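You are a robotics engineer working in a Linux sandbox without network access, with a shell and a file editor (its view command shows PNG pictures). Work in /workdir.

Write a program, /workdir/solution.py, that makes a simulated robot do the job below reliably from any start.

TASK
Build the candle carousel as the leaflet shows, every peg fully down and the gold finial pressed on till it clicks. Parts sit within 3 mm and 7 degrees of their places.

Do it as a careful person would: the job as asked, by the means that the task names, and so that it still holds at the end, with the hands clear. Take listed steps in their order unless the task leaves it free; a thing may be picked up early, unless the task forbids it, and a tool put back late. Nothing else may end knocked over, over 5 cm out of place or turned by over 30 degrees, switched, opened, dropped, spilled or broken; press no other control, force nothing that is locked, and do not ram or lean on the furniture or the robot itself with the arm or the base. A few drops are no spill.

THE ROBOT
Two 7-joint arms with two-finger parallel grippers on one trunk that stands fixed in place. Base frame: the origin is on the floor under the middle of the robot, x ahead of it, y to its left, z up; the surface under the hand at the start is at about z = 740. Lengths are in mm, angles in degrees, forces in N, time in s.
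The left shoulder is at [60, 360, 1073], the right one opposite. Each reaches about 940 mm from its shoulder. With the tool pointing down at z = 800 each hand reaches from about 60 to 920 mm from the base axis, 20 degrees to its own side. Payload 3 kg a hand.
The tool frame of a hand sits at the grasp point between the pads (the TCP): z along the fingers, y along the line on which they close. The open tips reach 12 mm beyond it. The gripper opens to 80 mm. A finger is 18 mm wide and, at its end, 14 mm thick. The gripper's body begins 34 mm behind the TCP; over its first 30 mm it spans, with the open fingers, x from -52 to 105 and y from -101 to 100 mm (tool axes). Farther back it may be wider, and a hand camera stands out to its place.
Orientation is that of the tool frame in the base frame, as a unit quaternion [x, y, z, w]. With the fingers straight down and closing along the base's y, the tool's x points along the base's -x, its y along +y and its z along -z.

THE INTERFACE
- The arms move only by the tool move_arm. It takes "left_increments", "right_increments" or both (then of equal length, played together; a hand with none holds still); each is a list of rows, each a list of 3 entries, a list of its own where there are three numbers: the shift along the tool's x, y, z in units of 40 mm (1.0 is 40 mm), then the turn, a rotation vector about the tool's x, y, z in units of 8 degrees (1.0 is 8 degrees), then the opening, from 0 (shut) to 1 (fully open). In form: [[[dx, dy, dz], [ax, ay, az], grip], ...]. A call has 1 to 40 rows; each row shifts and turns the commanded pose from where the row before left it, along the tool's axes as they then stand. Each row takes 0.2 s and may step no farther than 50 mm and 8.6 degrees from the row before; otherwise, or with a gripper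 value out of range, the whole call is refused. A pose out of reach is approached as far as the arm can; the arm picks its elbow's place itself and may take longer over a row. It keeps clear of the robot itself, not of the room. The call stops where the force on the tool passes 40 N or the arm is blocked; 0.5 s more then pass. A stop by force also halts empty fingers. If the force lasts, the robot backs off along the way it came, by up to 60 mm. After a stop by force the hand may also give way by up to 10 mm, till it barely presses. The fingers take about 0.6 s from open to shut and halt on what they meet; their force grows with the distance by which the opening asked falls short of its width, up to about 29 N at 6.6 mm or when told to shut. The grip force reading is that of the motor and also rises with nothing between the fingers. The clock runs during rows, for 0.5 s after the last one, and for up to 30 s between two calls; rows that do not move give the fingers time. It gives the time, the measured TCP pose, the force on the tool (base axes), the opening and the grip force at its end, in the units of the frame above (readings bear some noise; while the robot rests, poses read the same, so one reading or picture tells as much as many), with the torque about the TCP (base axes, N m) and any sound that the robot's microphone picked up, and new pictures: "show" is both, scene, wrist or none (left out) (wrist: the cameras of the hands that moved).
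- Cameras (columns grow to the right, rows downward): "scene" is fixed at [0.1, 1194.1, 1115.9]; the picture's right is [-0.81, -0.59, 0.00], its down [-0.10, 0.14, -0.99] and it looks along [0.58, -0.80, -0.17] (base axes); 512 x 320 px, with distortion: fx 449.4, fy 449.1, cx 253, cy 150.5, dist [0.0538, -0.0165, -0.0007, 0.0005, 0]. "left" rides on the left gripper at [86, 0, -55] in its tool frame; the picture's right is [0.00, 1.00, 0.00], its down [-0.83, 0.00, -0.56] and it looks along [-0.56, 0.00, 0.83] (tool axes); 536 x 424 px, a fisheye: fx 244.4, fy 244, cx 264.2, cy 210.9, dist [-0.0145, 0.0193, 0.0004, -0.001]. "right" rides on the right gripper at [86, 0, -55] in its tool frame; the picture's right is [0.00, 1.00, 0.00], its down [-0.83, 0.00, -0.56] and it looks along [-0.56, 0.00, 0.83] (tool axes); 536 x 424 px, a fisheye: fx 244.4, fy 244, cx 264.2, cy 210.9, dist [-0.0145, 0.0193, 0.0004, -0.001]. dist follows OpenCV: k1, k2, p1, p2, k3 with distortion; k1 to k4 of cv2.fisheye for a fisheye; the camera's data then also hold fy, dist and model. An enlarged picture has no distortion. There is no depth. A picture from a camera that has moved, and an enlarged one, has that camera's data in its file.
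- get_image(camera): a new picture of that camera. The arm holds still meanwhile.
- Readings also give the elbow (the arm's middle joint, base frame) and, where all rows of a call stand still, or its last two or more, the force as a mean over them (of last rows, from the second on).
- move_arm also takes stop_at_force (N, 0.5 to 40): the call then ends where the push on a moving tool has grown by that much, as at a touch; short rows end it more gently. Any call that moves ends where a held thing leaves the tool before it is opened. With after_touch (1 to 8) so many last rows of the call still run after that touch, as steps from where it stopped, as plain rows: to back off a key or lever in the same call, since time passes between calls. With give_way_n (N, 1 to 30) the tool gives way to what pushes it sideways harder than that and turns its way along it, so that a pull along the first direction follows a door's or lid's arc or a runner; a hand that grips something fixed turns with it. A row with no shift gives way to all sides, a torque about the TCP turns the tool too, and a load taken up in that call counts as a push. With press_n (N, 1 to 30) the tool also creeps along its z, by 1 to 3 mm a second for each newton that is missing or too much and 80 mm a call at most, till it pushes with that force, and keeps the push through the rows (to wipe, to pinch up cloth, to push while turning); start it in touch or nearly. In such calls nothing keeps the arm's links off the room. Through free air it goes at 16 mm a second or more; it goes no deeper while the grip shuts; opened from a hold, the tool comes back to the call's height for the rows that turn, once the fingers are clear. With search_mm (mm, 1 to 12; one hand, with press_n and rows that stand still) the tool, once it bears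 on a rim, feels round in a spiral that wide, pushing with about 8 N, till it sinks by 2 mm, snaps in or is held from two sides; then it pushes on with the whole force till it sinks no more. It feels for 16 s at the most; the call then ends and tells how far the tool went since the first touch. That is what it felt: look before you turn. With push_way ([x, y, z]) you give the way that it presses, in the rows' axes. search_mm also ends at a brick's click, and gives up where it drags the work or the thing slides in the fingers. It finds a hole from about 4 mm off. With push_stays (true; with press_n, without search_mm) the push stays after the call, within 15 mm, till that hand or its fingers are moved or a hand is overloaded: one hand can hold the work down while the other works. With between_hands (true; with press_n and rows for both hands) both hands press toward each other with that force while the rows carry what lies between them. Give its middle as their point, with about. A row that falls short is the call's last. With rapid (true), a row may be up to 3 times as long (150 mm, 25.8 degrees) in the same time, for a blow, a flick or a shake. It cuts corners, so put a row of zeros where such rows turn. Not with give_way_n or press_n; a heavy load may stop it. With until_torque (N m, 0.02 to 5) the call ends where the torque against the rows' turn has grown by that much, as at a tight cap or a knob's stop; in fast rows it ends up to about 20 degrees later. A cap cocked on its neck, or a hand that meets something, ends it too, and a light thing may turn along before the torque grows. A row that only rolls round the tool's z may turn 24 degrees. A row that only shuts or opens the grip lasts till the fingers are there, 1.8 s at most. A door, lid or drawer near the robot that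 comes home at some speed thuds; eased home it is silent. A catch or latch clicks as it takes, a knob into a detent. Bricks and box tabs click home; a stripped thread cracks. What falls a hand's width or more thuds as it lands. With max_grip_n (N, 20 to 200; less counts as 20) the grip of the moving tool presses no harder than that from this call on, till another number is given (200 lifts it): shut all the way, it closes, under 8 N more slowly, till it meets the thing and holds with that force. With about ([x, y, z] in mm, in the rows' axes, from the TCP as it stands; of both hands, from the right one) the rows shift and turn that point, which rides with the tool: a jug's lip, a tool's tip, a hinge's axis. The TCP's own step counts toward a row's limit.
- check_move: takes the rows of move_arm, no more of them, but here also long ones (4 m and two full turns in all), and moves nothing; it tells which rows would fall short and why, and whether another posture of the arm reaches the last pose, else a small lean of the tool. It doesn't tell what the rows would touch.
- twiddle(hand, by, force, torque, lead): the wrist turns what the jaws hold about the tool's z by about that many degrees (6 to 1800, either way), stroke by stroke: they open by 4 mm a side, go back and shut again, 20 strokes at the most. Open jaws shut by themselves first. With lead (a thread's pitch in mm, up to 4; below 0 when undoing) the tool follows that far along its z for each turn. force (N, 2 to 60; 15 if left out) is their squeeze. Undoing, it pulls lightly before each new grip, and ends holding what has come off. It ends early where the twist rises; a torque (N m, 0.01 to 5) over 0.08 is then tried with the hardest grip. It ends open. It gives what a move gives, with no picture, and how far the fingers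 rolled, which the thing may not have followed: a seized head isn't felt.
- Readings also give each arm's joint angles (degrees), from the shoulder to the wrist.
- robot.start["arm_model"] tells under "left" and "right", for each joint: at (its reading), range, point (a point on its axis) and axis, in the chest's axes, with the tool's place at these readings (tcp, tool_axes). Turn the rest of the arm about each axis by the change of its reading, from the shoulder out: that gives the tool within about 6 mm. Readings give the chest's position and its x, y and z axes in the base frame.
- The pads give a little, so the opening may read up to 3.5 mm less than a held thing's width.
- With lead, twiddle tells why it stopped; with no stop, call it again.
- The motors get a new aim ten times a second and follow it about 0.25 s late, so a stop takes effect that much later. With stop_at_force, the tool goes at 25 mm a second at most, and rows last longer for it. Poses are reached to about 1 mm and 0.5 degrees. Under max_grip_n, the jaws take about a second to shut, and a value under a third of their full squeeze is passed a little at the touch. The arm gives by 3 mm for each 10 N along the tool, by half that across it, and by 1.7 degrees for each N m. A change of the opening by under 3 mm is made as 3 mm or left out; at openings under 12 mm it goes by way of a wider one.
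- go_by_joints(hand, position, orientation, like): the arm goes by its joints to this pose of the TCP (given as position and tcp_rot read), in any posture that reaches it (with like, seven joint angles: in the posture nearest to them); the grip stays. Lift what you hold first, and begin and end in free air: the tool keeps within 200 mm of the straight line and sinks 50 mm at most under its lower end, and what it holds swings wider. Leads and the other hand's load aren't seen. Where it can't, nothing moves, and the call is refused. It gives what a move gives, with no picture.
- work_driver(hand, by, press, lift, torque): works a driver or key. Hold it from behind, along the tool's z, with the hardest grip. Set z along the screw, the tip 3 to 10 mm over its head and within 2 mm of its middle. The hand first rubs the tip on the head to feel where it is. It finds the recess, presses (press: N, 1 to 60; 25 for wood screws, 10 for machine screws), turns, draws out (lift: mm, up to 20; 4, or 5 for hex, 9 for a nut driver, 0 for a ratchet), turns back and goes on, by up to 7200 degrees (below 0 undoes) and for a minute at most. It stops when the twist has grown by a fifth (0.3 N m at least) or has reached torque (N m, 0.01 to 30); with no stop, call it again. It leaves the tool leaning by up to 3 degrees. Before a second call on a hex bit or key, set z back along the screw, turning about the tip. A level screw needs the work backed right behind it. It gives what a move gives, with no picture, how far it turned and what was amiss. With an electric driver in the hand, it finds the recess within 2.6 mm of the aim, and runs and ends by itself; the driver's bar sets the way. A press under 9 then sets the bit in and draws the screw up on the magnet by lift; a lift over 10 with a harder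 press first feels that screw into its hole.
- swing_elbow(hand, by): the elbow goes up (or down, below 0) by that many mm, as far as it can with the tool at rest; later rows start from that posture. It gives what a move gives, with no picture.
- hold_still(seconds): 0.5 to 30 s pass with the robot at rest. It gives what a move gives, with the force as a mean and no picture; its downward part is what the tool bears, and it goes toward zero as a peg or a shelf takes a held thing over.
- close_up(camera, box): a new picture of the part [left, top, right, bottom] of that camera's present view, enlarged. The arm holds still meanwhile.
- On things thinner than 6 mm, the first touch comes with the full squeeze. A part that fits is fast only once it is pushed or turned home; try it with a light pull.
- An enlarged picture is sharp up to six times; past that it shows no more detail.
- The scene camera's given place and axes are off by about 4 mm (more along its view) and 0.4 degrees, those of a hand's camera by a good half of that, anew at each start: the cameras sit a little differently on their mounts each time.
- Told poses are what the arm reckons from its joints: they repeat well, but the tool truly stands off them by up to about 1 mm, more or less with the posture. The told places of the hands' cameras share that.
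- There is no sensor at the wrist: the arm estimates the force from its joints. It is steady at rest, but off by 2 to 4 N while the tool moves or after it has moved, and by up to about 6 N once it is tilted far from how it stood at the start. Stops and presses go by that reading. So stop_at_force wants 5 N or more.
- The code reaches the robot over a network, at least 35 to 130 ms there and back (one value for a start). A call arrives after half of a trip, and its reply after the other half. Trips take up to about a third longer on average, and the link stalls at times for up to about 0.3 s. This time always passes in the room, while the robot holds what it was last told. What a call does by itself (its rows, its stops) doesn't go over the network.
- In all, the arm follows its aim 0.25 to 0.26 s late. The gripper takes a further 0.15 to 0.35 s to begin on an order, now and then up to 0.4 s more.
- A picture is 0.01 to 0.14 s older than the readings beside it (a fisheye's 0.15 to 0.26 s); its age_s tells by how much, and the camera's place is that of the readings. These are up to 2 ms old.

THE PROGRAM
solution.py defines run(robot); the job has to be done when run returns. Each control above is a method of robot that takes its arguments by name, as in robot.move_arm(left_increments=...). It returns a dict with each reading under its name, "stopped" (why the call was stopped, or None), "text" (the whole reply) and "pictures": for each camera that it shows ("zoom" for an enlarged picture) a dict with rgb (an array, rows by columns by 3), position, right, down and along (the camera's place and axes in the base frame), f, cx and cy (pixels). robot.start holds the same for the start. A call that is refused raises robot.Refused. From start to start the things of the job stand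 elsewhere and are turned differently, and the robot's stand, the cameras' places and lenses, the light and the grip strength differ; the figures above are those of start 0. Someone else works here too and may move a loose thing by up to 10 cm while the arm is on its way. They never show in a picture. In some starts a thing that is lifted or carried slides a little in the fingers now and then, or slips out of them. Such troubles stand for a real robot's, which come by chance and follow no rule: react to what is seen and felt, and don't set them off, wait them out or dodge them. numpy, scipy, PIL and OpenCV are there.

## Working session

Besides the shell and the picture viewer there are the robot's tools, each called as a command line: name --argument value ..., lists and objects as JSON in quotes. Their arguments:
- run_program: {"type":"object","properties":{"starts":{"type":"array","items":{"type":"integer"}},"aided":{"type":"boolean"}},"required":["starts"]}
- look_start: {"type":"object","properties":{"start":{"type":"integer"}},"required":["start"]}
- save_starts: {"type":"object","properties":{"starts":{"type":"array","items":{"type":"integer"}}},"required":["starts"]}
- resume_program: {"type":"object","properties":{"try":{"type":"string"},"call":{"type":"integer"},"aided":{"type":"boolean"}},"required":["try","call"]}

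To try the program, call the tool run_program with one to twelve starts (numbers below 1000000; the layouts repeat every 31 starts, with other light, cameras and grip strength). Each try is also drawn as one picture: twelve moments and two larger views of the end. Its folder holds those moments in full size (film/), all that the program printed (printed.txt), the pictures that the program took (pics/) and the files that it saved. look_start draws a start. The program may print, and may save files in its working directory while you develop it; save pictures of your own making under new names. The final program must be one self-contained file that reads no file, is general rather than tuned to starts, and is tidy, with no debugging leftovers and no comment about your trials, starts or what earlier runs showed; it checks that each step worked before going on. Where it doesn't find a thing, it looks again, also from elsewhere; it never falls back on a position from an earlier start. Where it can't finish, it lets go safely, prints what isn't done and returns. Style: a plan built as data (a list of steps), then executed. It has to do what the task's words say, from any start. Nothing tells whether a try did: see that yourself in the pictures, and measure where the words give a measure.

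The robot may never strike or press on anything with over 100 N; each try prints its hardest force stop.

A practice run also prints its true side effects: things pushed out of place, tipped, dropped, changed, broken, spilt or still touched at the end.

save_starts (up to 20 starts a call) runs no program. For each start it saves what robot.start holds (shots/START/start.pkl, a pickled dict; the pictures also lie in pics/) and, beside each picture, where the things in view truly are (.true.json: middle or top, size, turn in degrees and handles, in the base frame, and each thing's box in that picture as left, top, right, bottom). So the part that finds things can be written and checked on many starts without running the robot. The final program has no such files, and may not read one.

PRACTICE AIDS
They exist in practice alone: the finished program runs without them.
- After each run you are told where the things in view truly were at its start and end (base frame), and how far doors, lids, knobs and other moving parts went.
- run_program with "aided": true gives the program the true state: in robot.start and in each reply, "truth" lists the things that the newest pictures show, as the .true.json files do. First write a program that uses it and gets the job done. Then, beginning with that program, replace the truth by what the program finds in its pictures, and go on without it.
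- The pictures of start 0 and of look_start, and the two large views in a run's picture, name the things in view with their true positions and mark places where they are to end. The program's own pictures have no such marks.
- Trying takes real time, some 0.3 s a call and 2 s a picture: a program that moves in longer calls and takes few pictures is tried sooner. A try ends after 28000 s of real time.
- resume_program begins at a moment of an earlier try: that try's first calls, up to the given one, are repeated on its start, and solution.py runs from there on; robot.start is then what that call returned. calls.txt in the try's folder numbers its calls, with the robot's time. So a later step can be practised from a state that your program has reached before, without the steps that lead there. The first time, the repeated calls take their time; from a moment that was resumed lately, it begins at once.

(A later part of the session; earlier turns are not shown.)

```bash
cd /workdir && head -c 29000 src/l_build.py
```

```text
# ---------------------------------------------------------------- building

def plinth_move(scene, arms):
    """The slide that takes the plinth to where both arms reach all round it, clear of everything else."""
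    (plinth,) = scene.all(PLINTH)
    free = cv2.distanceTransform(np.uint8(Room(scene.but(plinth)).maps[1] < TABLE + 1), cv2.DIST_L2, 5)
    on_table = cv2.distanceTransform(scene.table, cv2.DIST_L2, 5)
    moves = np.mgrid[-170:41:5, -150:151:5, 0:1].reshape(3, -1).T
    track = plinth.T[:3, 3] + moves[:, None] * np.linspace(0, 1, 12)[:, None]
    ends = track[:, -1]
    beyond = np.max([norm((ends - arm.shoulder)[:, :2], axis=1) for arm in arms], 0) - 720
    cost = np.maximum(beyond, 0) + 0.1 * norm(moves, axis=1) + 0.3 * np.maximum(125 - free[cells(ends)], 0)
    for thing in scene.all(HUB, FINIAL, VANE):
        cost += 0.3 * np.maximum(190 - norm((ends - thing.middle)[:, :2], axis=1), 0)
    cost[(free[cells(track)].min(1) < min(102, free[cells(plinth.T[:3, 3])])) | (on_table[cells(ends)] < 97)] = np.inf
    cost[norm(moves, axis=1) == 0] -= 12
    return pose(at=moves[cost.argmin()] * np.isfinite(cost.min()))


def is_in(step, T, seat):
    """Whether a part at T is in the seat, if not yet fully down."""
    off, fold = (T - seat)[:3, 3], step.kind.fold
    twist = abs(wrap(heading(T) - heading(seat), 360 / fold)) if fold and norm(step.seats[0, :2, 3]) else 0
    return norm(off[:2]) < 4 and -4 < off[2] < min(step.depth, 12) - 3 and angle(T[:3, 2], UP) < 14 and twist < 12


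# Where to try for a hole: along the camera's line of sight, which is the least sure, and across it.
PECKS = [(0, 0), (0, 0), (1.3, 0), (-1.3, 0), (2.6, 0), (-2.6, 0), (0, 1), (0, -1)]


class Workshop(Surveyor):
    """The two arms as they take the parts and set them in."""

    def __init__(self, robot):
        super().__init__(robot)
        self.wanted = SAME    # the seat that the part in the hand is meant for
        self.places = {}      # where each tray stood before it was slid

    # Sliding and turning

    def shove(self, thing, move, handle):
        """Slides or turns a thing where it stands, by a handle."""
        scene, grips, ways = self.scene, grips_of(handle.kind), []
        tools = (handle.T @ likenesses(handle.kind))[None] @ grips['tool'][:, None]
        before, after, around = Room(scene.but(handle)), Room(scene.but(*scene.carried_by(thing))), Room(scene.but())
        for arm in self.arms:
            cost = after.cost(arm, move @ tools, grips, before.cost(arm, tools, grips, grips['cost'][:, None], around))
            best = np.unravel_index(cost.argmin(), cost.shape)
            ways.append((cost[best], arm, grips[best[0]], tools[best]))
        cost, arm, grip, tool = min(ways, key=lambda way: way[0])
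        if not np.isfinite(cost):
            raise Trouble(f'there is no way to take hold of the {handle.kind.name}')
        arm.opening, arm.trying, start = grip['opening'] + 2, tool, thing.T
        if scene.locate_base(thing, self.look(arm, raised(tool, 45), round_of(tool[:3, 3], 65))) is None:
            self.scan(thing.middle, self.troubles)
            raise Trouble(f'the {thing.kind.name} is not where it was')
        tool, move = (thing.T @ inv(start) @ T for T in (tool, move @ start @ inv(thing.T)))
        if not self.close_on(arm, tool, grip['width'], 3):
            raise Trouble(f'the fingers missed the {handle.kind.name}')
        goal, start = move @ thing.T, arm.aim
        arm.go(*[move @ start] * 3, pace=8)
        change = arm.aim @ inv(start)
        for other in scene.carried_by(thing):
            other.T = change @ other.T
        arm.fingers(grip['opening'] + 2)
        arm.go(arm.aim @ shift(z=-APPROACH), *[raised(arm.aim @ shift(z=-APPROACH), 25)] * 4, pace=12)
        T = scene.locate_base(thing, [arm.zoom(round_of((change @ tool)[:3, 3], 65))])
        if T is None or np.greater(apart(thing.T, goal), (10, 2.5 if thing.kind in PARTS else 10)).any():
            raise Trouble(f'the {thing.kind.name} did not follow the hand')

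    def draw_near(self):
        """Slides the plinth by a cup to a good place."""
        (plinth,), move = self.scene.all(PLINTH), plinth_move(self.scene, self.arms)
        if norm(move[:3, 3]) > 10:
            self.shove(plinth, move, plinth)

    def slide_back(self):
        """Slides the trays back to where they stood."""
        for tray, T in self.places.items():
            if apart(tray.T, T)[0] > 33:
                self.shove(tray, T @ inv(tray.T), tray)

    def look_over(self, base):
        """Two pictures of the whole carousel from above, from which the plinth and a base on it are corrected."""
        arm = self.arms[self.troubles % 2]
        points = np.vstack([t.points[::20] for t in self.scene.carried_by(base.root)])
        arm.opening = 80
        views = self.look(arm, arm.station(base.root.T[:3, 3] + 130 * UP, 210), points)
        if any(self.scene.locate_base(thing, views) is None for thing in (base.root, base)):
            self.scan(base.middle, self.troubles)
            raise Trouble(f'the {base.kind.name} is not where it was')
        return views

    def true_up(self, kind):
        """Turns a base that spins freely to the heading that the leaflet shows."""
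        (base,) = self.scene.all(kind)
        self.look_over(base)
        off = wrap(heading(seats_of(self.scene, step_of(base))[0]) - heading(base.T), 360 / kind.fold)
        LOG.append((kind.name, off, SAME, 'heading'))  #DEV
        if abs(off) > 2:
            self.shove(base, spin(off * UP, base.T[:3, 3]), (self.scene.all(FINIAL, state='built') or [base])[0])

    # Taking

    def fetch(self, step):
        """Takes up a part for the step, after a close look at it."""
        scene, grasp, seen = self.scene, None, []
        for _ in range(8):
            things = scene.all(step.kind, state='loose')
            strays = [t for t in things if norm((t.middle - scene.all(PLINTH)[0].middle)[:2]) < 100]
            planner, (tray,) = Planner(scene, self.arms, step), scene.all(RIGHT_TRAY)
            last, grasp = grasp, planner.choose(strays or things, grasp)
            if grasp is None:
                if (move := planner.tray_move(tray, things)) is not None:
                    self.places.setdefault(tray, tray.T)
                    return self.shove(tray, move, tray)
                thing = next((t for t in strays or things if seen.count(t) < 2), None)
                if thing is None:
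                    break
                arm = self.arms[int(thing.middle[1] < 0)]
                arm.opening, hover = 80, arm.station(thing.middle, 190)
            else:
                arm, thing, self.wanted = grasp.arm, grasp.thing, grasp.seat
                if last and last.thing is thing and last.arm is arm and apart(last.tool, grasp.tool)[1] < 35:
                    return self.take(grasp)
                arm.opening, hover = grasp.grip['opening'] + 10, raised(grasp.tool @ shift(z=-APPROACH), 25)
                arm.trying = grasp.tool
            seen.append(thing)
            if not scene.review(thing, self.look(arm, hover, round_of(thing.points[::20], 10))):
                thing.state = 'lost'
                scene.ghosts.append(thing)
                raise Trouble(f'a {step.kind.name} is not where it was')
            for seat in free_seats(scene, step):
                if is_in(step, thing.T, seat):
                    return self.finish(arm, step, thing, seat)
        raise Trouble(f'there is no way to take a {step.kind.name}')

    def close_on(self, arm, tool, width, leeway):
        """Brings the fingers in along their line and shuts them; tells whether they hold something that wide."""
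        near, opening = tool @ shift(z=-APPROACH), arm.opening
        over = raised(near, max(arm.aim[2, 3] - near[2, 3], 0))
        self.travel(arm, over)
        arm.go(near, near, pace=24)
        any(arm.go(tool, tool, pace=3, stop_at_force=8) for _ in range(2))
        if apart(arm.told(), tool)[0] < 2.5:
            arm.fingers(0)
            if max(width - 3, 0.7) < arm.width() < width + leeway:
                return True
            arm.fingers(opening)
        arm.go(near, over, pace=12)
        return False

    def take(self, grasp):
        arm, thing, hold = grasp.arm, grasp.thing, grasp.grip.copy()
        arm.opening, arm.trying = hold['opening'], grasp.tool
        if not self.close_on(arm, grasp.tool, hold['width'], hold['opening'] - hold['width'] - 5):
            raise Trouble(f'the fingers missed a {thing.kind.name}')
        miss = shift(*(inv(grasp.tool) @ arm.told())[:3, 3] * (1, 0, 1))
        hold['tool'], hold['held'] = hold['tool'] @ miss, hold['held'] @ miss
        arm.load, arm.hold, arm.heard, thing.state = thing, hold, '', 'held'
        arm.go(raised(arm.aim, 16), pace=6)
        arm.go(*[raised(arm.aim, 30)] * 2, pace=24)
        self.check_grip(arm, arm.view_load())

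    def check_grip(self, arm, view, solids=NOTHING):
        """Sees how the part sits in the fingers; a grip that is not as it should be no longer counts as firm."""
        hold, shape = arm.hold, arm.load.kind.shape
        solids, view = place_planes(inv(view.tool), solids), view.within(view.tool)
        slack, wide = (0.2, 0.1, 0.3, 2, 2, 2), (1.5, 0.1, 3, 2, 8, 2) if hold['firm'] else (3, 0.5, 3, 10, 10, 10)

        def near(guess):
            return locate(shape, inv(guess), [view], solids, slack, wide, guess[:3, 3])
        guesses = [hold['held']] + [hold['tool']] * bool(apart(hold['held'], hold['tool'])[1] > 4)
        score, T = max(map(near, guesses), key=lambda pair: pair[0])
        if score < 0.42:
            slid = hold['held'] @ product(shift([-5, 0, 5]), shift(z=[-10, -5, 0, 5]), turn('y', np.arange(-60, 61, 10)))
            again = near(max(slid, key=lambda guess: rate(shape, inv(guess)[None], [view], 2, solids)[0]))
            score, T = again if again[0] > score + 0.06 else (score, T)
        LOG.append((arm.load.kind.name, score, hold['held'] @ T, f'grip w{arm.width()}'))  #DEV
        if score > 0.2:
            hold['tool'] = hold['held'] = inv(T)
        hold['firm'] &= score > 0.2 and abs(arm.width() + 0.5 - hold['width']) < 2.2
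        arm.load.T = arm.told() @ inv(hold['held'])

    # Changing the grip

    def lay_down(self, arm, T):
        """Lets go of the part on the table."""
        if T is None:
            T = Planner(self.scene, self.arms, step_of(arm.load)).laying(arm, anyhow=True)
        if T is None:
            raise Trouble(f'there is no room to lay down a {arm.load.kind.name}')
        tool = arm.trying = T @ arm.hold['held']
        self.travel(arm, raised(tool, 15))
        arm.lower(tool[2, 3], 8, 4)
        thing, arm.load = arm.load, None
        thing.state, thing.T, thing.layings = 'loose', T, thing.layings + 1
        arm.failures.append(tool)
        arm.fingers(min(arm.hold['opening'] + 4, 80))
        arm.go(arm.aim @ shift(z=-APPROACH), pace=8)

    def hand_over(self, giver, meeting, grip):
        """Passes the part to the other hand."""
        taker, thing = self.other(giver), giver.load
        giver.trying, taker.opening = meeting, grip['opening']
        self.travel(giver, meeting)
        self.check_grip(giver, giver.view_load())
        tool = taker.trying = thing.T @ grip['held']
        self.fly(taker, taker.drawn_in(tool @ shift(z=-130)))
        try:
            taker.go(*[tool @ shift(z=-35)] * 3, pace=24)
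            view = taker.zoom(round_of(thing.points[::20], 5))
            fingers = place_planes(giver.told(), hand_shape(round(giver.width())).solids)
            score, T = locate(thing.kind.shape, thing.T, [view], fingers, (1, 1, 1, 1.5, 1.5, 1.5), (2, 2, 2, 2, 2, 2))
            LOG.append((thing.kind.name, score, pose(at=carry(T, grip['held'][:3, 3]) - tool[:3, 3]) @ pose((T @ inv(thing.T))[:3, :3]), 'meeting'))  #DEV
            tool = (T if score > 0.25 else thing.T) @ grip['held']
            taker.go(*[tool @ shift(z=-APPROACH)] * 2)
            if any(taker.go(tool, tool, pace=3, stop_at_force=8) for _ in range(2)):
                taker.fingers(0)
            if abs(taker.width() - grip['width']) > 3:
                taker.fingers(grip['opening'])
                raise Trouble(f'the {taker.side} hand did not get hold of the {thing.kind.name}')
            giver.load, taker.load, taker.hold, taker.heard = None, thing, grip.copy(), ''
            giver.fingers(giver.hold['opening'])
        finally:
            leaver = giver if taker.load else taker
            leaver.go(leaver.aim @ shift(z=-30), pace=10)
            leaver.go(leaver.drawn_in(leaver.aim @ shift(z=-100)))
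        self.check_grip(taker, taker.view_load())

    # Setting in

    def sight(self, arm, step, own, views, touching=False):
        """Where pictures of the part over its base show a seat (own is that seat in the base's axes)."""
        scene, (base,), held = self.scene, self.scene.all(step.base), arm.hold['held'].copy()
        self.check_grip(arm, views[-1])
        if not arm.hold['firm'] or np.greater(apart(held, arm.hold['held']), (6, 8)).any():
            raise Trouble(f'the {step.kind.name} has shifted in the fingers')
        for view in views:
            view.hand = np.concatenate([view.hand, place_planes(view.tool @ inv(arm.hold['held']), step.kind.shape.solids)])
        if (T := scene.locate_base(base, views)) is None:
            self.scan(base.middle, self.troubles)
            raise Trouble(f'the {base.kind.name} is not where it was')
        mouth = carry(T @ own, step.mouth)
        gap, ray = (carry(arm.load.T, step.tip) - mouth)[2], unit(mouth - views[-1].eye)
        if touching and abs(gap) < 3.5:
            mouth += ray * gap * ray[2] / (ray[2] ** 2 + 0.09)
        seat = pose(at=mouth - step.mouth) @ turn('z', heading(T @ own))
        if touching: LOG.append((step.kind.name, gap, pose(at=mouth - carry(arm.load.T, step.tip)) @ pose(at=(0, 0, 0)), f'touch ray {unit(ray).round(2)}'))  #DEV
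        tool = seat @ arm.hold['held']
        if np.greater(apart(tool, arm.trying), (4, 4)).any():
            if np.isinf(Room(scene.but(), True).cost(arm, tool[None, None], arm.hold[None], 0)).any():
                raise Trouble(f'there is no room for the hand over the {base.kind.name}')
        return seat

    def feel_in(self, arm, step, own):
        """Lowers the part gently into its seat; each time that it meets a rim, it looks how far it is off."""
        scene, (base,), kind = self.scene, self.scene.all(step.base), step.kind
        above, around = raised(base.T @ own, step.depth + step.gap), round_of(carry(base.T @ own, step.mouth), 28)
        views = self.look(arm, above @ arm.hold['held'], np.vstack([around, carry(above, kind.points)]))
        seat, height = self.sight(arm, step, own, views), step.depth + 8
        for along, aside in PECKS:
            tool = seat @ arm.hold['held']
            way = unit(across((seat - tool @ MOUNT)[:3, 3], UP))
            start = pose(at=along * way + aside * np.cross(UP, way) + height * UP) @ tool
            top = max(start[2, 3], arm.aim[2, 3])
            arm.go(*[raised(T, top - T[2, 3]) for T in (arm.aim, start, start)], start, start, pace=12)
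            height = arm.lower(tool[2, 3] - 2, 5) - tool[2, 3]
            LOG.append((kind.name, height, pose(at=(arm.told() - start)[:3, 3] * (1, 1, 0)), f'down {along} {aside} ' + arm.heard))  #DEV
            if height < min(step.depth, 12) - 4.5:
                if kind is VANE:
                    self.check_grip(arm, arm.view_load(), solids_of(scene.but(), seat[:3, 3]))
                    if angle(arm.load.T[:3, 2], UP) > 9:
                        raise Trouble(f'the {kind.name} has tipped in the fingers')
                return
            view = arm.zoom(np.vstack([around, carry(raised(seat, height), kind.points)]))
            seat = self.sight(arm, step, own, [view], touching=True)
            height = (arm.load.T - seat)[2, 3] + 5
        arm.load.misses += 1
        arm.hold['firm'] = arm.load.misses % 2
        raise Trouble(f'the {kind.name} did not go in')

    def look_at_seat(self, arm, thing, seat):
        """Sees how a part stands in its seat."""
        shape, solids = thing.kind.shape, solids_of(self.scene.but(thing), seat[:3, 3])
        views = [arm.zoom(round_of(thing.points[::20], 6))]
        score, thing.T = locate(shape, thing.T, views, solids, (0.7, 0.7, 2, 3, 3, 3), (1, 1, 4, 4, 4, 4), np.zeros(3))
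        LOG.append((thing.kind.name, score, pose(at=(thing.T - seat)[:3, 3]) @ pose((thing.T @ inv(seat))[:3, :3]), 'seated'))  #DEV
        if score < 0.2 or not is_in(step_of(thing), thing.T, seat):
            raise Trouble(f'the {thing.kind.name} does not show in its seat')

    def press(self, arm, step, thing):
        """Presses a part home with the end of a finger."""
        knob = carry(thing.T, step.knob)
        tools = pose(at=knob) @ product(tipped(0, -10, -20), round_about(24), DOWN, shift(0, 7, -12))
        cost = Room(self.scene.but(), True).cost(arm, raised(tools, 5)[None], np.zeros(1, GRIP), 0)[0]
        cost += apart(tools, arm.aim)[1] / 90 + angle(tools[:, :3, 2], -UP) / 5
        if not np.isfinite(cost.min()):
            raise Trouble(f'there is no room to press on the {step.kind.name}')
        tool = arm.trying = tools[cost.argmin()]
        arm.opening = 0
        self.travel(arm, raised(tool, 15))
        arm.go(*[raised(tool, 6)] * 2)
        force = 26 if step.clicks else 10
        height = arm.lower(tool[2, 3] - step.depth - force / 2, force) - tool[2, 3]
        LOG.append((step.kind.name, height, SAME, 'pressed ' + arm.heard))  #DEV
        arm.go(*[raised(tool, 25)] * 3, pace=12)

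    def finish(self, arm, step, thing, seat):
        """Presses a part that is in its seat, till it has clicked or shows fully down."""
        for presses in range(3):
            high, lean = (thing.T - seat)[2, 3], angle(thing.T[:3, 2], UP)
            play = step.sag + presses
            if 'snap' in arm.heard if step.clicks else high < 2.2 + 0.4 * play and lean < 5 + play:
                thing.state, thing.T, (thing.base,) = 'built', seat, self.scene.all(step.base)
                return
            if presses < 2:
                self.press(arm, step, thing)
                if not step.clicks:
                    self.look_at_seat(arm, thing, seat)
        raise Trouble(f'the {step.kind.name} does not go fully down')

    def set_in(self, arm, step, seat):
        """Sets the part that is held into a seat, lets go and checks that it stays there."""
        thing, (base,), arm.trying = arm.load, self.scene.all(step.base), seat @ arm.hold['held']
        own = inv(base.T) @ seat
        try:
            self.feel_in(arm, step, own)
        except Trouble:
            arm.go(raised(arm.aim, 20), pace=5)
            raise
        seat = base.T @ own
        arm.load, thing.state, thing.T = None, 'loose', seat
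        arm.fingers(min(arm.width() + 10, 80))
        arm.go(*[raised(arm.aim, 35)] * 4, pace=12)
        self.look_at_seat(arm, thing, seat)
        self.finish(arm, step, thing, seat)

    # The steps

    def advance(self, step):
        """Does the next thing that a step needs."""
        scene, arm = self.scene, self.holder()
        if arm is None:
            if scene.all(step.kind, state='lost') or not scene.all(step.kind, state='loose'):
                self.look_for(step.kind)
            if not scene.all(step.kind, state='loose'):
                raise Trouble(f'a {step.kind.name} was not found')
            return self.fetch(step)
        planner = Planner(scene, self.arms, step)
        if (seat := planner.seat_for(arm, self.wanted)) is not None:
            return self.set_in(arm, step, seat)
        if not arm.load.layings % 2 and (T := planner.laying(arm, final=True)) is not None:
            return self.lay_down(arm, T)
        if way := planner.handover(arm):
            return self.hand_over(arm, *way)
        return self.lay_down(arm, planner.laying(arm))

    def attempt(self, action, *arguments):
        """Does something; if it goes wrong, says so and has the arms avoid that pose. Tells whether it went well."""
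        for arm in self.arms:
            arm.trying = None
        try:
            action(self, *arguments)
        except Trouble as trouble:
            print(f'{trouble}.')
            LOG.append((str(trouble), 0, SAME, 'TROUBLE'))  #DEV
            self.troubles += 1
            for arm in self.arms:
                arm.failures += [arm.trying] * (arm.trying is not None)
            return False
        return True

    def missing(self, step):
        return step.kind.count - len(self.scene.all(step.kind, state='built'))

    def build(self, step):
        """Works at a step of the leaflet till it is done or has gone wrong too often."""
        limit = self.troubles + 8 + step.kind.count
        for _ in range(12 + 8 * step.kind.count):
            if self.missing(step) and self.troubles < limit:
                self.attempt(Workshop.advance, step)
        if self.missing(step):
            raise Trouble(f'{self.missing(step)} x {step.kind.name} could not be set in')

    def inspect(self):
        """Looks the carousel over; a part that does not show in its seat is looked at closely and set in anew."""
        scene = self.scene
        views = self.look_over(scene.all(HUB)[0])
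        for thing in scene.all(CANDLE, FINIAL, VANE, state='built'):
            solids = solids_of(scene.but(thing), thing.middle)
            score, T = locate(thing.kind.shape, thing.T, views, solids, (1, 1, 1, 3, 3, 3), (1, 1, 1, 3, 3, 3), np.zeros(3))
            shown = views[-1].visible(thing.points[::9], solids).mean()
            LOG.append((thing.kind.name, score, inv(thing.T) @ T, f'inspect {shown:.2f}'))  #DEV
            if shown > 0.7 and (score < 0.2 or not is_in(step_of(thing), T, thing.T)):
                thing.state, thing.base = 'loose', None
        for step in STEPS:
            self.build(step)

    def put_away(self):
        """Lays down what a hand still holds."""
        if arm := self.holder():
            self.lay_down(arm, Planner(self.scene, self.arms, step_of(arm.load)).laying(arm))

    def withdraw(self):
        for arm in self.arms:
            self.park(arm)


# ---------------------------------------------------------------- the plan

@dataclass
class Task:
    words: str
    action: object
    arguments: tuple = ()
    tries: int = 3
    basic: bool = False      # what follows builds on it
    tidying: bool = False    # it is done even if the building has had to stop


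def make_plan():
    plan = [Task('find the parts', Workshop.survey, tries=1, basic=True),
            Task('bring the plinth within reach', Workshop.draw_near)]
    for step in STEPS:
        plan.append(Task(f'set in {step.kind.count} x {step.kind.name}', Workshop.build, (step,), tries=1, basic=True))
        if step.base is TURNTABLE:
            plan.append(Task('turn the snowmen toward the candles', Workshop.true_up, (TURNTABLE,)))
    return plan + [Task('look the carousel over', Workshop.inspect),
                   Task('turn the vanes as the leaflet shows', Workshop.true_up, (HUB,)),
                   Task('lay down what is still held', Workshop.put_away, tidying=True),
                   Task('slide the trays back', Workshop.slide_back, tidying=True),
                   Task('take the hands away', Workshop.withdraw, tidying=True)]


def run(robot):
    work, undone = Workshop(robot), []
    for task in make_plan():
        skipped = any(earlier.basic for earlier in undone) and not task.tidying
        if skipped or not any(work.attempt(task.action, *task.arguments) for _ in range(task.tries)):
            undone.append(task)
    print('Not done: ' + '; '.join(task.words for task in undone) + '.' if undone else 'The carousel is built.')
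```

```bash
cd /workdir && cat dev/dbg.py dev/lg.sh dev/show.py dev/state.py dev/build.sh dev/ed.py dev/resume.py; ls; ls tries 2>/dev/null | tail; nproc
```

```text
# ---- dev hooks
import pickle, traceback, base64, zlib, time
np.set_printoptions(precision=2, suppress=True, linewidth=200)
RESUME = None
ABORT, LONGEST_RUN = 5, 3000
#RESUME#
KN = {k.name: k for k in FITTINGS + PARTS}
class Spy:
    def __init__(s, robot): s.r, s.n, s.start, s.Refused = robot, 0, robot.start, robot.Refused
    def __getattr__(s, name):
        def call(**kw):
            try: out = getattr(s.r, name)(**kw)
            except s.Refused as e:
                log(f'  REFUSED {name} {e}'); s.n += 1; raise
            s.n += 1
            if 'truth' in out: s.truth = out['truth']
            if name in ('move_arm', 'hold_still', 'go_by_joints'):
                side = kw.get('hand', 'left' if 'left_increments' in kw else 'right'); opts = {k: v for k, v in kw.items() if 'incr' not in k and k != 'push_way' and name != 'go_by_joints'}
                snd = [f'{k}={out[k]}' for k in out if 'sound' in k or 'heard' in k]
                log(f"  #{s.n} t{out['t']} {side[0]} n{len(kw.get(side + '_increments', []))} {np.array(out[side + '_position'])} F{np.array(out[side + '_ft_force'])} w{out[side + '_width']} {'q' + str(np.round(out[side + '_joint angles']).astype(int)) if len(kw.get(side + '_increments', [])) not in range(1, 14) else ''} {opts or ''} {(out['stopped'] or '')[:60]} {' '.join(snd)}" + (' JOINTS' if name == 'go_by_joints' else ''), 1 if snd or name == 'go_by_joints' else 2)
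                if snd or out['stopped']: log('     ' + out['text'].replace('\n', ' | ')[:900], 3)
            return out
        return call
def log(text, level=1):
    open('log.txt', 'a').write(f'{level} {text}\n')
class Log(list):
    def append(s, x):
        n, score, T, tag = x
        if isinstance(tag, str) or tag: log(f'    {tag if isinstance(tag, str) else "found"} {n} {score:.2f} {T[:3, 3].round(1)} {rotation_of(T).round(1)}')
LOG = Log()
def state_of(w):
    th = w.scene.things; ix = lambda t: None if t is None else th.index(t)
    return dict(table=np.packbits(w.scene.table), things=[(t.kind.name, t.T, t.state, ix(t.base)) for t in th], wanted=w.wanted,
                arms=[(a.mount, a.opening, ix(a.load), None if a.hold is None else {k: np.array(a.hold[k]) for k in GRIP.names}) for a in w.arms])
def hold_of(g):
    if g is None or not isinstance(g, dict): return None
    h = np.zeros(1, GRIP)[0]
    for k in g: h[k] = g[k]
    return h
def restore(w, d):
    w.scene.table = np.unpackbits(d['table']).reshape(CELLS); th = w.scene.things = [Thing(KN[n], T, st) for n, T, st, b in d['things']]
    w.wanted = d.get('wanted', SAME)
    for t, r in zip(th, d['things']): t.base = None if r[3] is None else th[r[3]]
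    for a, (m, o, l, g) in zip(w.arms, d['arms']): a.mount, a.opening, a.load, a.hold = m, o, None if l is None else th[l], hold_of(g)
def hook(spy):
    def checkpoint(name):
        real = getattr(Workshop, name)
        def f(self, *a, **k):
            spy.w = self
            if name != 'survey': pickle.dump(state_of(self), open(f'cp{spy.n}.pkl', 'wb'))
            extra = ''
            if name == 'take': g = a[0]; extra = f"{g.arm.side} {g.thing.kind.name} at {g.thing.middle.round()} tilt {angle(g.tool[:3, 2], -UP):.0f} twist {apart(g.grip['tool'], g.grip['held'])[1]:.0f} w{g.grip['width']} firm {g.grip['firm']} {g.grip['held'][:3, 3]}"
            if name == 'set_in': extra = f"{a[2][:3, 3].round()} tilt {angle((a[2] @ a[0].hold['held'])[:3, 2], -UP):.0f} blind {blindness(a[1], a[0].hold):.1f}"
            if name == 'lay_down' and a[1] is not None: extra = f"{a[1][:3, 3].round()} z {a[1][:3, 2]}"
            log(f'CP {spy.n} {name} {[x.kind.name for x in a if hasattr(x, "kind")] or ""} {extra} real {time.time() - T0:.0f}')
            if name == 'survey' and RESUME: return restore(self, RESUME[1])
            if name == 'draw_near' and RESUME and (self.scene.all(*PARTS, state='built') or self.holder()): return
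            if name == 'true_up' and RESUME and a[0] is TURNTABLE and (self.scene.all(PILLAR, state='built') or self.holder()): return
            if self.troubles >= ABORT or time.time() - T0 > LONGEST_RUN or max([t.layings for t in self.scene.things] + [0]) > 3: raise RuntimeError('dev abort')
            return real(self, *a, **k)
        setattr(Workshop, name, f)
    for name in ('survey', 'fetch', 'take', 'draw_near', 'set_in', 'press', 'unwind', 'hand_over', 'lay_down', 'look_for', 'scan', 'inspect', 'shove', 'true_up', 'put_away'):
        if hasattr(Workshop, name): checkpoint(name)
    for name in ('zoom', 'sheet'):
        def wrap_(real):
            def f(self, *a):
                v = real(self, *a)
                pic = dict(v.picture, rgb=np.uint8(np.clip(v.picture['rgb'], 0, 255)))
                if not (v.tool is not None and getattr(self, 'tiling', 0)):
                    pickle.dump((pic, v.T, v.hand, v.tool, self.side, state_of(spy.w)), open(f'v{spy.n}{"s" if v.tool is None else ""}.pkl', 'wb'))
                    log(f'  #{spy.n} picture', 2)
                return v
            def g(self, *a):
                self.tiling = 1
                try: return f(self, *a)
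                finally: self.tiling = 0
            return f if name == 'zoom' else g
        setattr(Arm, name, wrap_(getattr(Arm, name)))
T0 = time.time()
real_run = run
def run(robot):
    global RESUME
    spy = Spy(robot)
    if RESUME:
        RESUME = pickle.loads(zlib.decompress(base64.b64decode(RESUME))); spy.n = RESUME[0]; spy.start = {**spy.hold_still(seconds=0.5), **RESUME[2]}
    pickle.dump(spy.start, open('start.pkl', 'wb'))
    hook(spy)
    try:
        if 'experiment' in globals():
            w = Workshop(spy); w.survey(); experiment(w, spy)
        else:
            real_run(spy)
    except Exception:
        log(traceback.format_exc()); print(traceback.format_exc()[-600:])
    pickle.dump(state_of(spy.w), open('end.pkl', 'wb')); print('built', len(spy.w.scene.all(*PARTS, state='built')), 'real', round(time.time() - T0))
#!/bin/bash
# usage: lg.sh run from_pattern  -> level 1 log from the first line matching
grep '^1' /workdir/runs/$1/log.txt | grep -v -e found -e sweep | cut -c3-170 | sed -e 's/ \[0. 0. 0.\]//g' -e 's/^    / /' | sed -n "/${2:-CP}/,/${3:-NEVERMATCH}/p"
# usage: show.py run_dir cols scale plain|model n1 n2 ...   -> view/a.png
exec(open('/workdir/dev/data.py').read())
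KN={k.name:k for k in FITTINGS+PARTS}
def load_view(run,n):
    pic,T,hand,tool,side,st=pickle.load(open(f'/workdir/runs/{run}/v{n}.pkl','rb'))
    v=View(pic,T,hand,tool); v.side=side; v.st=st
    v.things=[Thing(KN[n],T,s) for n,T,s,b in st['things']]
    for m,o,l,g in st['arms']:
        if l is not None and tool is not None and (m is st['arms'][side=='right'][0]): v.things[l].T=tool@inv(g['held'])
    return v
def draw3(v,things,scale=1.):
    im=cv2.resize(bgr(v),None,fx=scale,fy=scale,interpolation=cv2.INTER_AREA if scale<1 else cv2.INTER_CUBIC)
    for t in things:
        rows=edges_in(v,t.kind.shape,t.T,solids_of([o for o in things if o is not t],t.middle))
        for q in ((v.project(rows[:,:3])+.5)*scale-.5).round().astype(int): im[q[1],q[0]]=(0,255,0) if t.kind is not TURNTABLE else (255,0,255)
    return im
if __name__=='__main__':
    run,cols,scale,mode=sys.argv[1:5]; ims=[]
    for n in sys.argv[5:]:
        v=load_view(run,n); ims.append(draw3(v,v.things if mode=='model' else [],float(scale)))
    grid(ims,int(cols),labels=sys.argv[5:])
# scene_of(run, call) -> scene, arms from a checkpoint; why(scene, arms, thing) explains missing grasps
exec(open("/workdir/dev/t_plan.py").read().split("\nif __name__")[0])
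def scene_of(run,call):
    d=pickle.load(open(f'/workdir/runs/{run}/{"end" if call=="end" else f"cp{call}"}.pkl','rb'))
    class R: start=pickle.load(open(f'/workdir/runs/{run}/start.pkl','rb'))
    arms=[Arm(R,k) for k in ('left','right')]
    sc=Scene(); sc.table=np.unpackbits(d['table']).reshape(CELLS); th=sc.things=[Thing(KN[n],T,st) for n,T,st,b in d['things']]
    for t,r in zip(th,d['things']): t.base=None if r[3] is None else th[r[3]]
    for a,(m,o,l,g) in zip(arms,d['arms']):
        a.mount,a.opening,a.load=m,o,None if l is None else th[l]
        if g is not None:
            a.hold=np.zeros(1,GRIP)[0]
            for k in g: a.hold[k]=g[k]
    return sc,arms
def why(sc,arms,t,top=2):
    room,around=Room(sc.but(t)),Room(sc.but())
    print(t.kind.name,t.middle,'low',t.points[:,2].min().round(1),'z',t.T[:3,2],'x',t.T[:3,0])
    for rough in (False,True):
        g=grips_of(t.kind,rough)
        if not len(g): continue
        if t.kind is VANE and t.T[2,2]>.99: g=g[are_square(g)]
        tools=product(levelled(t.kind,t.T),likenesses(t.kind))[None]@g['tool'][:,None]
        gi=np.repeat(np.arange(len(g)),tools.shape[1]); tools=tools.reshape(-1,4,4); ok=angle(tools[:,:3,2],-UP)<70
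        tools,gi=tools[ok],gi[ok]; M=[]; Wp=[]
        for i,T in zip(gi,tools):
            c,o=hand_points(int(g['width'][i])),hand_points(int(g['opening'][i])); worst=[]
            def m(r,P,pts):
                W=carry(P,pts); body=pts[:,2]<-33
                v=(W[:,2]-r.maps[(r.levels(pts,1+2*body),)+cells(W)]-np.where(body,4,.7)); worst.append((v.min(),pts[v.argmin()].round(),W[v.argmin()].round())); return v
            mo=m(room,T,o); f=o[:,2]>-33
            M.append([m(room,T,c[c[:,2]>-33]).min(),mo[f].min(),mo[~f].min(),m(around,T@shift(z=-APPROACH),o).min()]); Wp.append(min(worst,key=lambda w:w[0])[1:])
        M=np.array(M); A=np.array([room.arm_cost(a,tools) for a in arms]).min(0)
        print(' rough' if rough else ' fine',len(M),'closed,open,body,approach,arm',(M>0).sum(0),np.isfinite(A).sum(),'fingers&body',(M[:,:3]>0).all(1).sum(),'all',((M>0).all(1)&np.isfinite(A)).sum())
        for k in np.argsort(-M.min(1)+99*~np.isfinite(A))[:top]: print('    ',M[k],A[k].round(1),g['tool'][gi[k]][:3,3],tools[k][:3,2],g['width'][gi[k]],*Wp[k])
def plot(sc,path='/workdir/view/a.png',marks=()):
    h=relief(sc.but()); im=cv2.applyColorMap(np.uint8(np.clip((h-740)**.5*16,0,255)),cv2.COLORMAP_TURBO); im[sc.table==0]//=2
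    for p in marks: cv2.circle(im,tuple(int(v) for v in cells(np.array(p))[::-1]),4,(255,255,255),-1)
    cv2.imwrite(path,im[100:800,250:1550][::-1,::-1])
#!/bin/bash
# usage: build.sh [extra files]  -> solution.py ; FINAL=1 strips the #DEV lines
cd /workdir
if [ -n "$FINAL" ]; then cat src/[a-y]_*.py | grep -v '#DEV$' > solution.py; else cat src/[a-y]_*.py "$@" > solution.py; fi
python3 -c "import ast;ast.parse(open('solution.py').read())" && wc -l solution.py
def sub(path, old, new, count=1):
    s=open('/workdir/'+path).read()
    assert old in s, (path, old)
    open('/workdir/'+path,'w').write(s.replace(old,new,count))
def between(path, a, b, new):
    s=open('/workdir/'+path).read(); i=s.index(a); j=s.index(b,i) if b else len(s)
    open('/workdir/'+path,'w').write(s[:i]+new+s[j:])
A,B,C,D,E,F,G,H,I,J,K,L=['src/'+n+'.py' for n in 'a_geometry b_shapes c_parts d_vision e_hand f_arm g_kinds h_scene i_grips j_plan k_work l_build'.split()]
import sys,pickle,zlib,base64,subprocess,os,numpy as np
# usage: resume.py run_dir call [extra]  -> solution.py with the checkpoint embedded
run=f'/workdir/runs/{sys.argv[1]}'
d=pickle.load(open(f'{run}/cp{sys.argv[2]}.pkl','rb'))
st=pickle.load(open(f'{run}/start.pkl' if os.path.exists(f'{run}/start.pkl') else f'/workdir/shots/{sys.argv[1].split("start")[1]}/start.pkl','rb'))
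st={k:st[k] for k in ('arm_model','chest position','chest axes','pictures')}
st['pictures']={k:dict(v,rgb=np.zeros_like(v['rgb'])) for k,v in st['pictures'].items()}
s=open('/workdir/dev/dbg.py').read().replace('#RESUME#','RESUME = '+repr(base64.b64encode(zlib.compress(pickle.dumps((int(sys.argv[2]),d,st))))))
open('/tmp/dbg_r.py','w').write(s); subprocess.run(['/workdir/dev/build.sh','/tmp/dbg_r.py']+sys.argv[3:])
dev
pics
runs
shots
solution.py
src
start0
view
2
```

```bash
cd /workdir; cat dev/lay.txt | head -70
```

```text
== start 0 [528.2, 239.8, 1013.3] [525.9, -153.1, 1023.4] [1.0000e-01 1.1941e+03 1.1159e+03]
   canopy [142, 127, 8] (767,348,760 y-90 t0)
   hub [55, 55, 33] (878,-264,764 y133 t0)
   pillar [17, 17, 104] (630,490,801 y-90 t0) (685,490,801 y-90 t0) (740,490,801 y-90 t0)
   plinth [190, 190, 33] (740,99,756 y-93 t0)
   snowman [23, 23, 60] (610,325,778 y141 t0) (587,283,770 y3 t0) (886,341,778 y-94 t0)
   turntable [89, 89, 140] (892,527,818 y158 t0)
   vane [110, 33, 28] (609,-180,763 y-82 t3) (658,-173,763 y-82 t3) (708,-166,763 y-82 t3) (742,-350,751 y-23 t23) (807,-152,763 y-82 t3) (857,-145,763 y-82 t3)
== start 1 [490.6, 223.5, 1007.7] [365.2, -648.7, 1011.6] [-239.4 1946.1 1723.6]
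   canopy [142, 127, 8] (772,217,760 y-92 t0)
   hub [55, 55, 33] (824,-396,764 y34 t0)
   pillar [17, 17, 104] (640,364,801 y-92 t0) (695,362,801 y-92 t0) (750,360,801 y-92 t0)
   plinth [190, 190, 33] (683,-17,756 y162 t0)
   snowman [23, 23, 60] (885,437,770 y137 t0) (583,293,753 y-87 t101) (700,471,751 y170 t94)
   turntable [89, 89, 140] (839,332,819 y-92 t0)
   vane [110, 33, 28] (580,-220,746 y-110 t33) (668,-252,763 y-92 t3) (718,-254,763 y-92 t3) (768,-256,763 y-92 t3) (818,-258,763 y-92 t3) (868,-259,763 y-92 t3)
== start 2 [518.3, 295.0, 986.4] [535.5, -178.6, 1085.0] [ 580.5 1067.1 1083.3]
   canopy [142, 127, 8] (767,398,760 y-90 t0)
   hub [55, 55, 33] (859,-253,764 y-114 t0)
   pillar [17, 17, 104] (630,540,801 y-90 t0) (685,540,801 y-90 t0) (740,540,801 y-90 t0)
   plinth [190, 190, 33] (761,140,756 y-179 t0)
   snowman [23, 23, 60] (588,552,770 y-170 t0) (704,402,762 y-100 t76) (628,327,778 y151 t0)
   turntable [89, 89, 140] (920,492,807 y-88 t18)
   vane [110, 33, 28] (594,-74,763 y-91 t3) (644,-75,763 y-91 t3) (644,-249,758 y-22 t80) (717,-33,750 y-97 t25) (794,-77,763 y-91 t3) (844,-78,763 y-91 t3)
== start 3 [513.5, 346.9, 1025.9] [562.5, -137.7, 1028.0] [ 160.7 -607.4 1079. ]
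   canopy [142, 127, 8] (767,398,760 y-90 t0)
   hub [55, 55, 33] (828,-250,764 y20 t0)
   pillar [17, 17, 104] (630,540,801 y-90 t0) (685,540,801 y-90 t0) (740,540,801 y-90 t0)
   plinth [190, 190, 33] (764,139,756 y-85 t0)
   snowman [23, 23, 60] (589,441,770 y3 t0) (585,572,770 y-47 t0) (863,344,778 y-64 t0)
   turntable [89, 89, 140] (821,549,818 y-113 t0)
   vane [110, 33, 28] (620,-99,763 y-90 t3) (670,-99,763 y-90 t3) (720,-99,763 y-90 t3) (770,-99,763 y-90 t3) (820,-99,763 y-90 t3) (870,-99,763 y-90 t3)
== start 4 [646.4, 243.5, 1040.3] [495.6, -169.5, 1083.2] [ 345.4 -782.9 1163.6]
   canopy [142, 127, 8] (767,298,760 y-90 t0)
   hub [55, 55, 33] (847,-327,764 y158 t0)
   pillar [17, 17, 104] (630,440,801 y-90 t0) (685,440,801 y-90 t0) (740,440,801 y-90 t0)
   plinth [190, 190, 33] (724,52,756 y-81 t0)
   snowman [23, 23, 60] (588,245,770 y23 t0) (884,154,751 y0 t94) (693,282,759 y90 t94)
   turntable [89, 89, 140] (903,371,810 y-109 t0)
   vane [110, 33, 28] (586,-156,754 y-110 t27) (661,-156,763 y-98 t4) (711,-163,763 y-98 t3) (760,-171,763 y-98 t3) (810,-178,763 y-98 t3) (859,-185,763 y-98 t3)
== start 5 [569.2, 385.8, 990.9] [624.7, -207.8, 1034.2] [   76.4 -1019.1  1418.7]
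   canopy [142, 127, 8] (668,377,760 y-85 t0)
   hub [55, 55, 33] (723,-328,764 y3 t0)
   pillar [17, 17, 104] (519,507,801 y-85 t0) (574,512,801 y-85 t0) (629,516,801 y-85 t0)
   plinth [190, 190, 33] (641,118,756 y53 t0)
   snowman [23, 23, 60] (525,467,778 y-151 t0) (512,331,778 y80 t0) (768,432,778 y176 t0)
   turntable [89, 89, 140] (741,530,818 y171 t0)
   vane [110, 33, 28] (497,-183,754 y-79 t29) (554,-165,763 y-86 t4) (604,-161,763 y-86 t4) (654,-158,763 y-86 t3) (704,-155,763 y-86 t3) (801,-295,748 y89 t16)
== start 6 [450.3, 271.9, 1036.3] [652.1, -135.1, 1055.7] [ 266.1 -873.3 1322.1]
   canopy [142, 127, 8] (667,298,760 y-90 t0)
   hub [55, 55, 33] (740,-333,764 y-67 t0)
   pillar [17, 17, 104] (530,440,801 y-90 t0) (585,440,801 y-90 t0) (640,440,801 y-90 t0)
   plinth [190, 190, 33] (690,68,756 y-82 t0)
   snowman [23, 23, 60] (496,261,778 y-163 t0) (692,457,778 y-165 t0) (487,444,770 y-46 t0)
   turntable [89, 89, 140] (794,419,818 y3 t0)
   vane [110, 33, 28] (521,-402,750 y-110 t31) (482,-205,749 y164 t36) (568,-124,753 y88 t72) (643,-185,763 y-84 t3) (692,-180,763 y-84 t3) (742,-174,763 y-84 t3)
== start 7 [663.1, 203.4, 1040.5] [542.0, -385.4, 1012.6] [ 318.6 1174.8 1228.7]
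   canopy [142, 127, 8] (767,198,760 y-90 t0)
   hub [55, 55, 33] (867,-443,764 y-157 t0)
   pillar [17, 17, 104] (630,340,801 y-90 t0) (685,340,801 y-90 t0) (740,340,801 y-90 t0)
   plinth [190, 190, 33] (686,-77,756 y-41 t0)
   snowman [23, 23, 60] (707,377,778 y144 t0) (602,106,770 y154 t0) (678,164,778 y173 t0)
   turntable [89, 89, 140] (847,379,818 y-169 t0)
   vane [110, 33, 28] (603,-315,763 y-88 t3) (653,-313,763 y-88 t3) (703,-311,763 y-88 t3) (656,-500,754 y-165 t80) (803,-306,763 y-88 t3) (853,-304,763 y-88 t3)
== start 8 [553.8, 339.6, 1030.8] [530.3, -119.1, 1004.2] [ 181.1  958.2 1307.6]
   canopy [142, 127, 8] (717,348,760 y-90 t0)
   hub [55, 55, 33] (818,-232,764 y-27 t0)
   pillar [17, 17, 104] (580,490,801 y-90 t0) (635,490,801 y-90 t0) (690,490,801 y-90 t0)
   plinth [190, 190, 33] (662,110,756 y-14 t0)
   snowman [23, 23, 60] (595,448,778 y-18 t0) (536,267,770 y61 t0) (535,334,770 y175 t0)
```

```bash
cd /workdir && ls runs | tail -12; ls runs/023_start0 | tr '\n' ' ' | head -c 3000; echo; dev/lg.sh 023_start0 inspect; cat dev/data.py
```

```text
020_start16
020_start25
020_start28
020_start3
021_start25
021_start3
022_start16
022_start25
022_start3
023_start0
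023_start28
023_start3
calls.txt cp104.pkl cp111.pkl cp118.pkl cp129.pkl cp134.pkl cp141.pkl cp151.pkl cp158.pkl cp163.pkl cp170.pkl cp181.pkl cp186.pkl cp194.pkl cp205.pkl cp210.pkl cp218.pkl cp228.pkl cp235.pkl cp242.pkl cp252.pkl cp257.pkl cp265.pkl cp276.pkl cp283.pkl cp290.pkl cp300.pkl cp307.pkl cp314.pkl cp324.pkl cp331.pkl cp338.pkl cp348.pkl cp353.pkl cp360.pkl cp371.pkl cp378.pkl cp384.pkl cp391.pkl cp404.pkl cp411.pkl cp418.pkl cp429.pkl cp436.pkl cp443.pkl cp46.pkl cp482.pkl cp497.pkl cp503.pkl cp510.pkl cp521.pkl cp526.pkl cp533.pkl cp536.pkl cp550.pkl cp555.pkl cp562.pkl cp574.pkl cp580.pkl cp59.pkl cp593.pkl cp598.pkl cp605.pkl cp616.pkl cp623.pkl cp627.pkl cp632.pkl cp64.pkl cp646.pkl cp653.pkl cp660.pkl cp674.pkl cp679.pkl cp684.pkl cp698.pkl cp71.pkl cp81.pkl cp86.pkl cp93.pkl end.pkl film film.png log.txt pics printed.txt solution.py start.pkl v104.pkl v109.pkl v111.pkl v118.pkl v121.pkl v123.pkl v129.pkl v132.pkl v134.pkl v141.pkl v144.pkl v146.pkl v151.pkl v156.pkl v158.pkl v161.pkl v163.pkl v170.pkl v173.pkl v175.pkl v181.pkl v184.pkl v186.pkl v194.pkl v197.pkl v199.pkl v19s.pkl v205.pkl v208.pkl v210.pkl v218.pkl v221.pkl v223.pkl v228.pkl v233.pkl v235.pkl v242.pkl v245.pkl v247.pkl v252.pkl v255.pkl v257.pkl v265.pkl v268.pkl v26s.pkl v270.pkl v276.pkl v281.pkl v283.pkl v290.pkl v293.pkl v295.pkl v3.pkl v300.pkl v305.pkl v307.pkl v314.pkl v317.pkl v319.pkl v324.pkl v329.pkl v331.pkl v338.pkl v341.pkl v343.pkl v348.pkl v351.pkl v353.pkl v35s.pkl v360.pkl v363.pkl v365.pkl v371.pkl v382.pkl v384.pkl v391.pkl v395.pkl v397.pkl v401.pkl v404.pkl v409.pkl v411.pkl v418.pkl v421.pkl v423.pkl v426.pkl v429.pkl v42s.pkl v434.pkl v436.pkl v443.pkl v447.pkl v449.pkl v453.pkl v457.pkl v461.pkl v465.pkl v469.pkl v46s.pkl v473.pkl v477.pkl v481.pkl v484.pkl v486.pkl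 v49.pkl v490.pkl v494.pkl v497.pkl v501.pkl v503.pkl v51.pkl v510.pkl v513.pkl v515.pkl v518.pkl v521.pkl v524.pkl v526.pkl v533.pkl v543s.pkl v550s.pkl v553.pkl v555.pkl v562.pkl v565.pkl v567.pkl v571.pkl v574.pkl v580.pkl v583.pkl v585.pkl v59.pkl v593.pkl v596.pkl v598.pkl v605.pkl v608.pkl v610.pkl v613.pkl v616.pkl v62.pkl v621.pkl v623.pkl v625.pkl v627.pkl v630.pkl v632.pkl v639s.pkl v64.pkl v646s.pkl v651.pkl v653.pkl v658.pkl v660.pkl v667s.pkl v674s.pkl v677.pkl v679.pkl v682.pkl v684.pkl v691s.pkl v698s.pkl v71.pkl v74.pkl v76.pkl v8.pkl v81.pkl v84.pkl v86.pkl v93.pkl v96.pkl v98.pkl 
CP 616 inspect   real 1854
 base plinth 0.34 [-0.2 -0.2 -0.1] [ 0.1  0.1 -0.1]
 base hub 0.48 [ 0.1  0.1 -0.5] [ 1.3  0.9 -0.1]
 inspect 0.99 finial 0.46 [0.2 1.  4. ] [-0.5 -0.5 -9. ]
 inspect 0.15 candle 0.26 [-0.  0.  0.] [-0.1  0.1 -0. ]
 inspect 0.69 candle 0.46 [-0.  -0.  -0.3] [ 0.3 -0.1 -0. ]
 inspect 0.64 candle 0.63 [-8.3 -2.4  0.7] [-2.9  9.  -1.2]
 inspect 0.89 vane 0.53 [ 0.5 -0.4 -0.2] [-1.1  2.6  0.6]
 inspect 0.92 vane 0.51 [1.1 0.9 0.8] [-2.2  2.3  0. ]
 inspect 0.88 vane 0.45 [ 0.2 -1.   0.7] [1.  0.7 0.5]
 inspect 0.92 vane 0.57 [-0.7  0.  -0.1] [-1.2 -0.3  0.4]
 inspect 0.92 vane 0.43 [ 1.3 -1.2  5.5] [-0.9  7.4  1.4]
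 inspect 0.92 vane 0.49 [-0.8 -0.8  0.5] [-0.6 -1.2  0.7]
CP 623 true_up   real 1876
 base plinth 0.34 [-0.2 -0.2 -0. ] [ 0.1  0.1 -0. ]
 base hub 0.47 [0.1 0.3 0. ] [ 1.8  1.  -0.2]
 heading hub 6.21
CP 627 shove ['hub', 'finial']  real 1892
 base hub 0.18 [-0.5  0.2  0.5] [ 1.9 -0.5  0. ]
CP 632 scan   real 1912
 correct plinth 0.38 [660.3  39.  739.5] [ 0.1  0.2 -2.6]
 TROUBLE the hub is not where it was 0.00
CP 646 true_up   real 1938
 base plinth 0.33 [ 0.3 -0.2  0. ] [-0.   0.  -0.1]
 base hub 0.25 [0.2 0.3 0.4] [1.6 0.7 0. ]
 heading hub 6.15
CP 653 shove ['hub', 'finial']  real 1958
 base hub 0.10 [-0.8 -0.6  0. ] [ 1.9 -0.1 -0.2]
CP 660 scan   real 1981
 correct plinth 0.42 [660.4  39.1 739.7] [-0.  -0.1 -2.7]
 TROUBLE the hub is not where it was 0.00
CP 674 true_up   real 2005
 base plinth 0.35 [ 0.2 -0.3 -0. ] [ 0.   0.1 -0.1]
 base hub 0.45 [ 0.   0.3 -0.4] [ 2.   1.1 -0.3]
 heading hub 6.45
CP 679 shove ['hub', 'finial']  real 2020
 base hub 0.16 [-0.4 -0.4  0.3] [ 1.9 -0.1  0. ]
CP 684 scan   real 2039
 correct plinth 0.38 [660.6  38.9 739.5] [ 0.2  0.1 -1.2]
 TROUBLE the hub is not where it was 0.00
CP 698 put_away   real 2062
Traceback (most recent call last):
exec(open('/workdir/dev/lib.py').read())
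STARTS=[2,6,10,11,13,18,19,21,23,27,28,29]
def arm_of(s,side):
    class R: start=pickle.load(open(f'/workdir/shots/{s}/start.pkl','rb'))
    return Arm(R,side)
def scan_of(s): return pickle.load(open(f'/workdir/runs/011_start{s}/scan.pkl','rb'))
def seen(a,pic,w):
    a.reading=dict(a.reading); a.reading[a.side+'_width']=w; return a.seen(pic)
def truth_of(s):
    out={}
    for c in ('scene','left','right'):
        for t in json.load(open(f'/workdir/shots/{s}/pics/000_{c}.true.json'))['things']: out[t['name'],tuple(t['centre'])]=t
    return list(out.values())
def sheets_of(s,mounts=None,pitch=.6):
    d=scan_of(s); out={}; A={k:arm_of(s,k) for k in ('left','right')}
    for k,a in A.items():
        if mounts: a.mount=mounts[s,k]
        out['over',k]=mosaic(seen(a,*d[k,'over']),[],np.array([700,a.sign*150,748.]),450,1.5)
    for n in ('left','right','plinth'):
        c,raw,tiles,w,k=d[n]; a=A[k]
        out[n]=mosaic(seen(a,raw,w),[seen(a,t,w) for t in tiles],c,250 if n!='plinth' else 150,pitch)
    return out
def bgr(v,g=.8): return (255*np.clip(v.rgb[...,::-1]/255,0,1)**g).astype(np.uint8)
SH={n:globals()[n+'_shape']() for n in 'plinth turntable snowman pillar candle canopy hub finial vane left_tray right_tray leaflet'.split()}
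def true_poses(s):
    tr=truth_of(s); out=[]
    g=lambda n:[t for t in tr if t['name'].endswith(n)]
    t=g('plinth')[0]; out.append(('plinth',shift(*t['centre'][:2],740)@turn('z',t['yaw']+90)))
    t=g('canopy')[0]; R=turn('z',t['yaw']+90); C=shift(*t['centre'][:2],756)@R@shift(-17); out.append(('canopy',C))
    out.append(('left_tray',C@shift(-5,52,-16)))
    for t in g('pillar'): out.append(('pillar',shift(*t['centre'])@shift(z=-52)))
    for n,h in (('snowman',30),('turntable',70),('hub',16.5)):
        for t in g(n):
            if t['tilt']==0: out.append((n,shift(*t['centre'])@turn('z',t['yaw']+(90 if n=='turntable' else 0))@shift(z=-h)))
    V=[shift(*t['centre'])@turn('z',t['yaw'])@turn('y',3)@shift(-50,0,-2) for t in g('vane') if t['tilt']<5]
    out+=[('vane',T) for T in V]
    return out
def draw2(v,things,scale=1.):
    im=cv2.resize(bgr(v),None,fx=scale,fy=scale,interpolation=cv2.INTER_AREA if scale<1 else cv2.INTER_CUBIC)
    for t in things:
        rows=edges_in(v,t.kind.shape,t.T,solids_of([o for o in things if o is not t],t.middle))
        for q in ((v.project(rows[:,:3])+.5)*scale-.5).round().astype(int): im[q[1],q[0]]=(0,255,0) if t.kind is not TURNTABLE else (255,0,255)
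    return im
STARTS=[0,1,2,4,6,10,11,18,21,23,27,29]
def views_of(s):
    d=pickle.load(open(f'/workdir/runs/012_start{s}/scan.pkl','rb'))
    return [View(*v) for v in d['over']],[View(*v) for v in d['sheets']]
```

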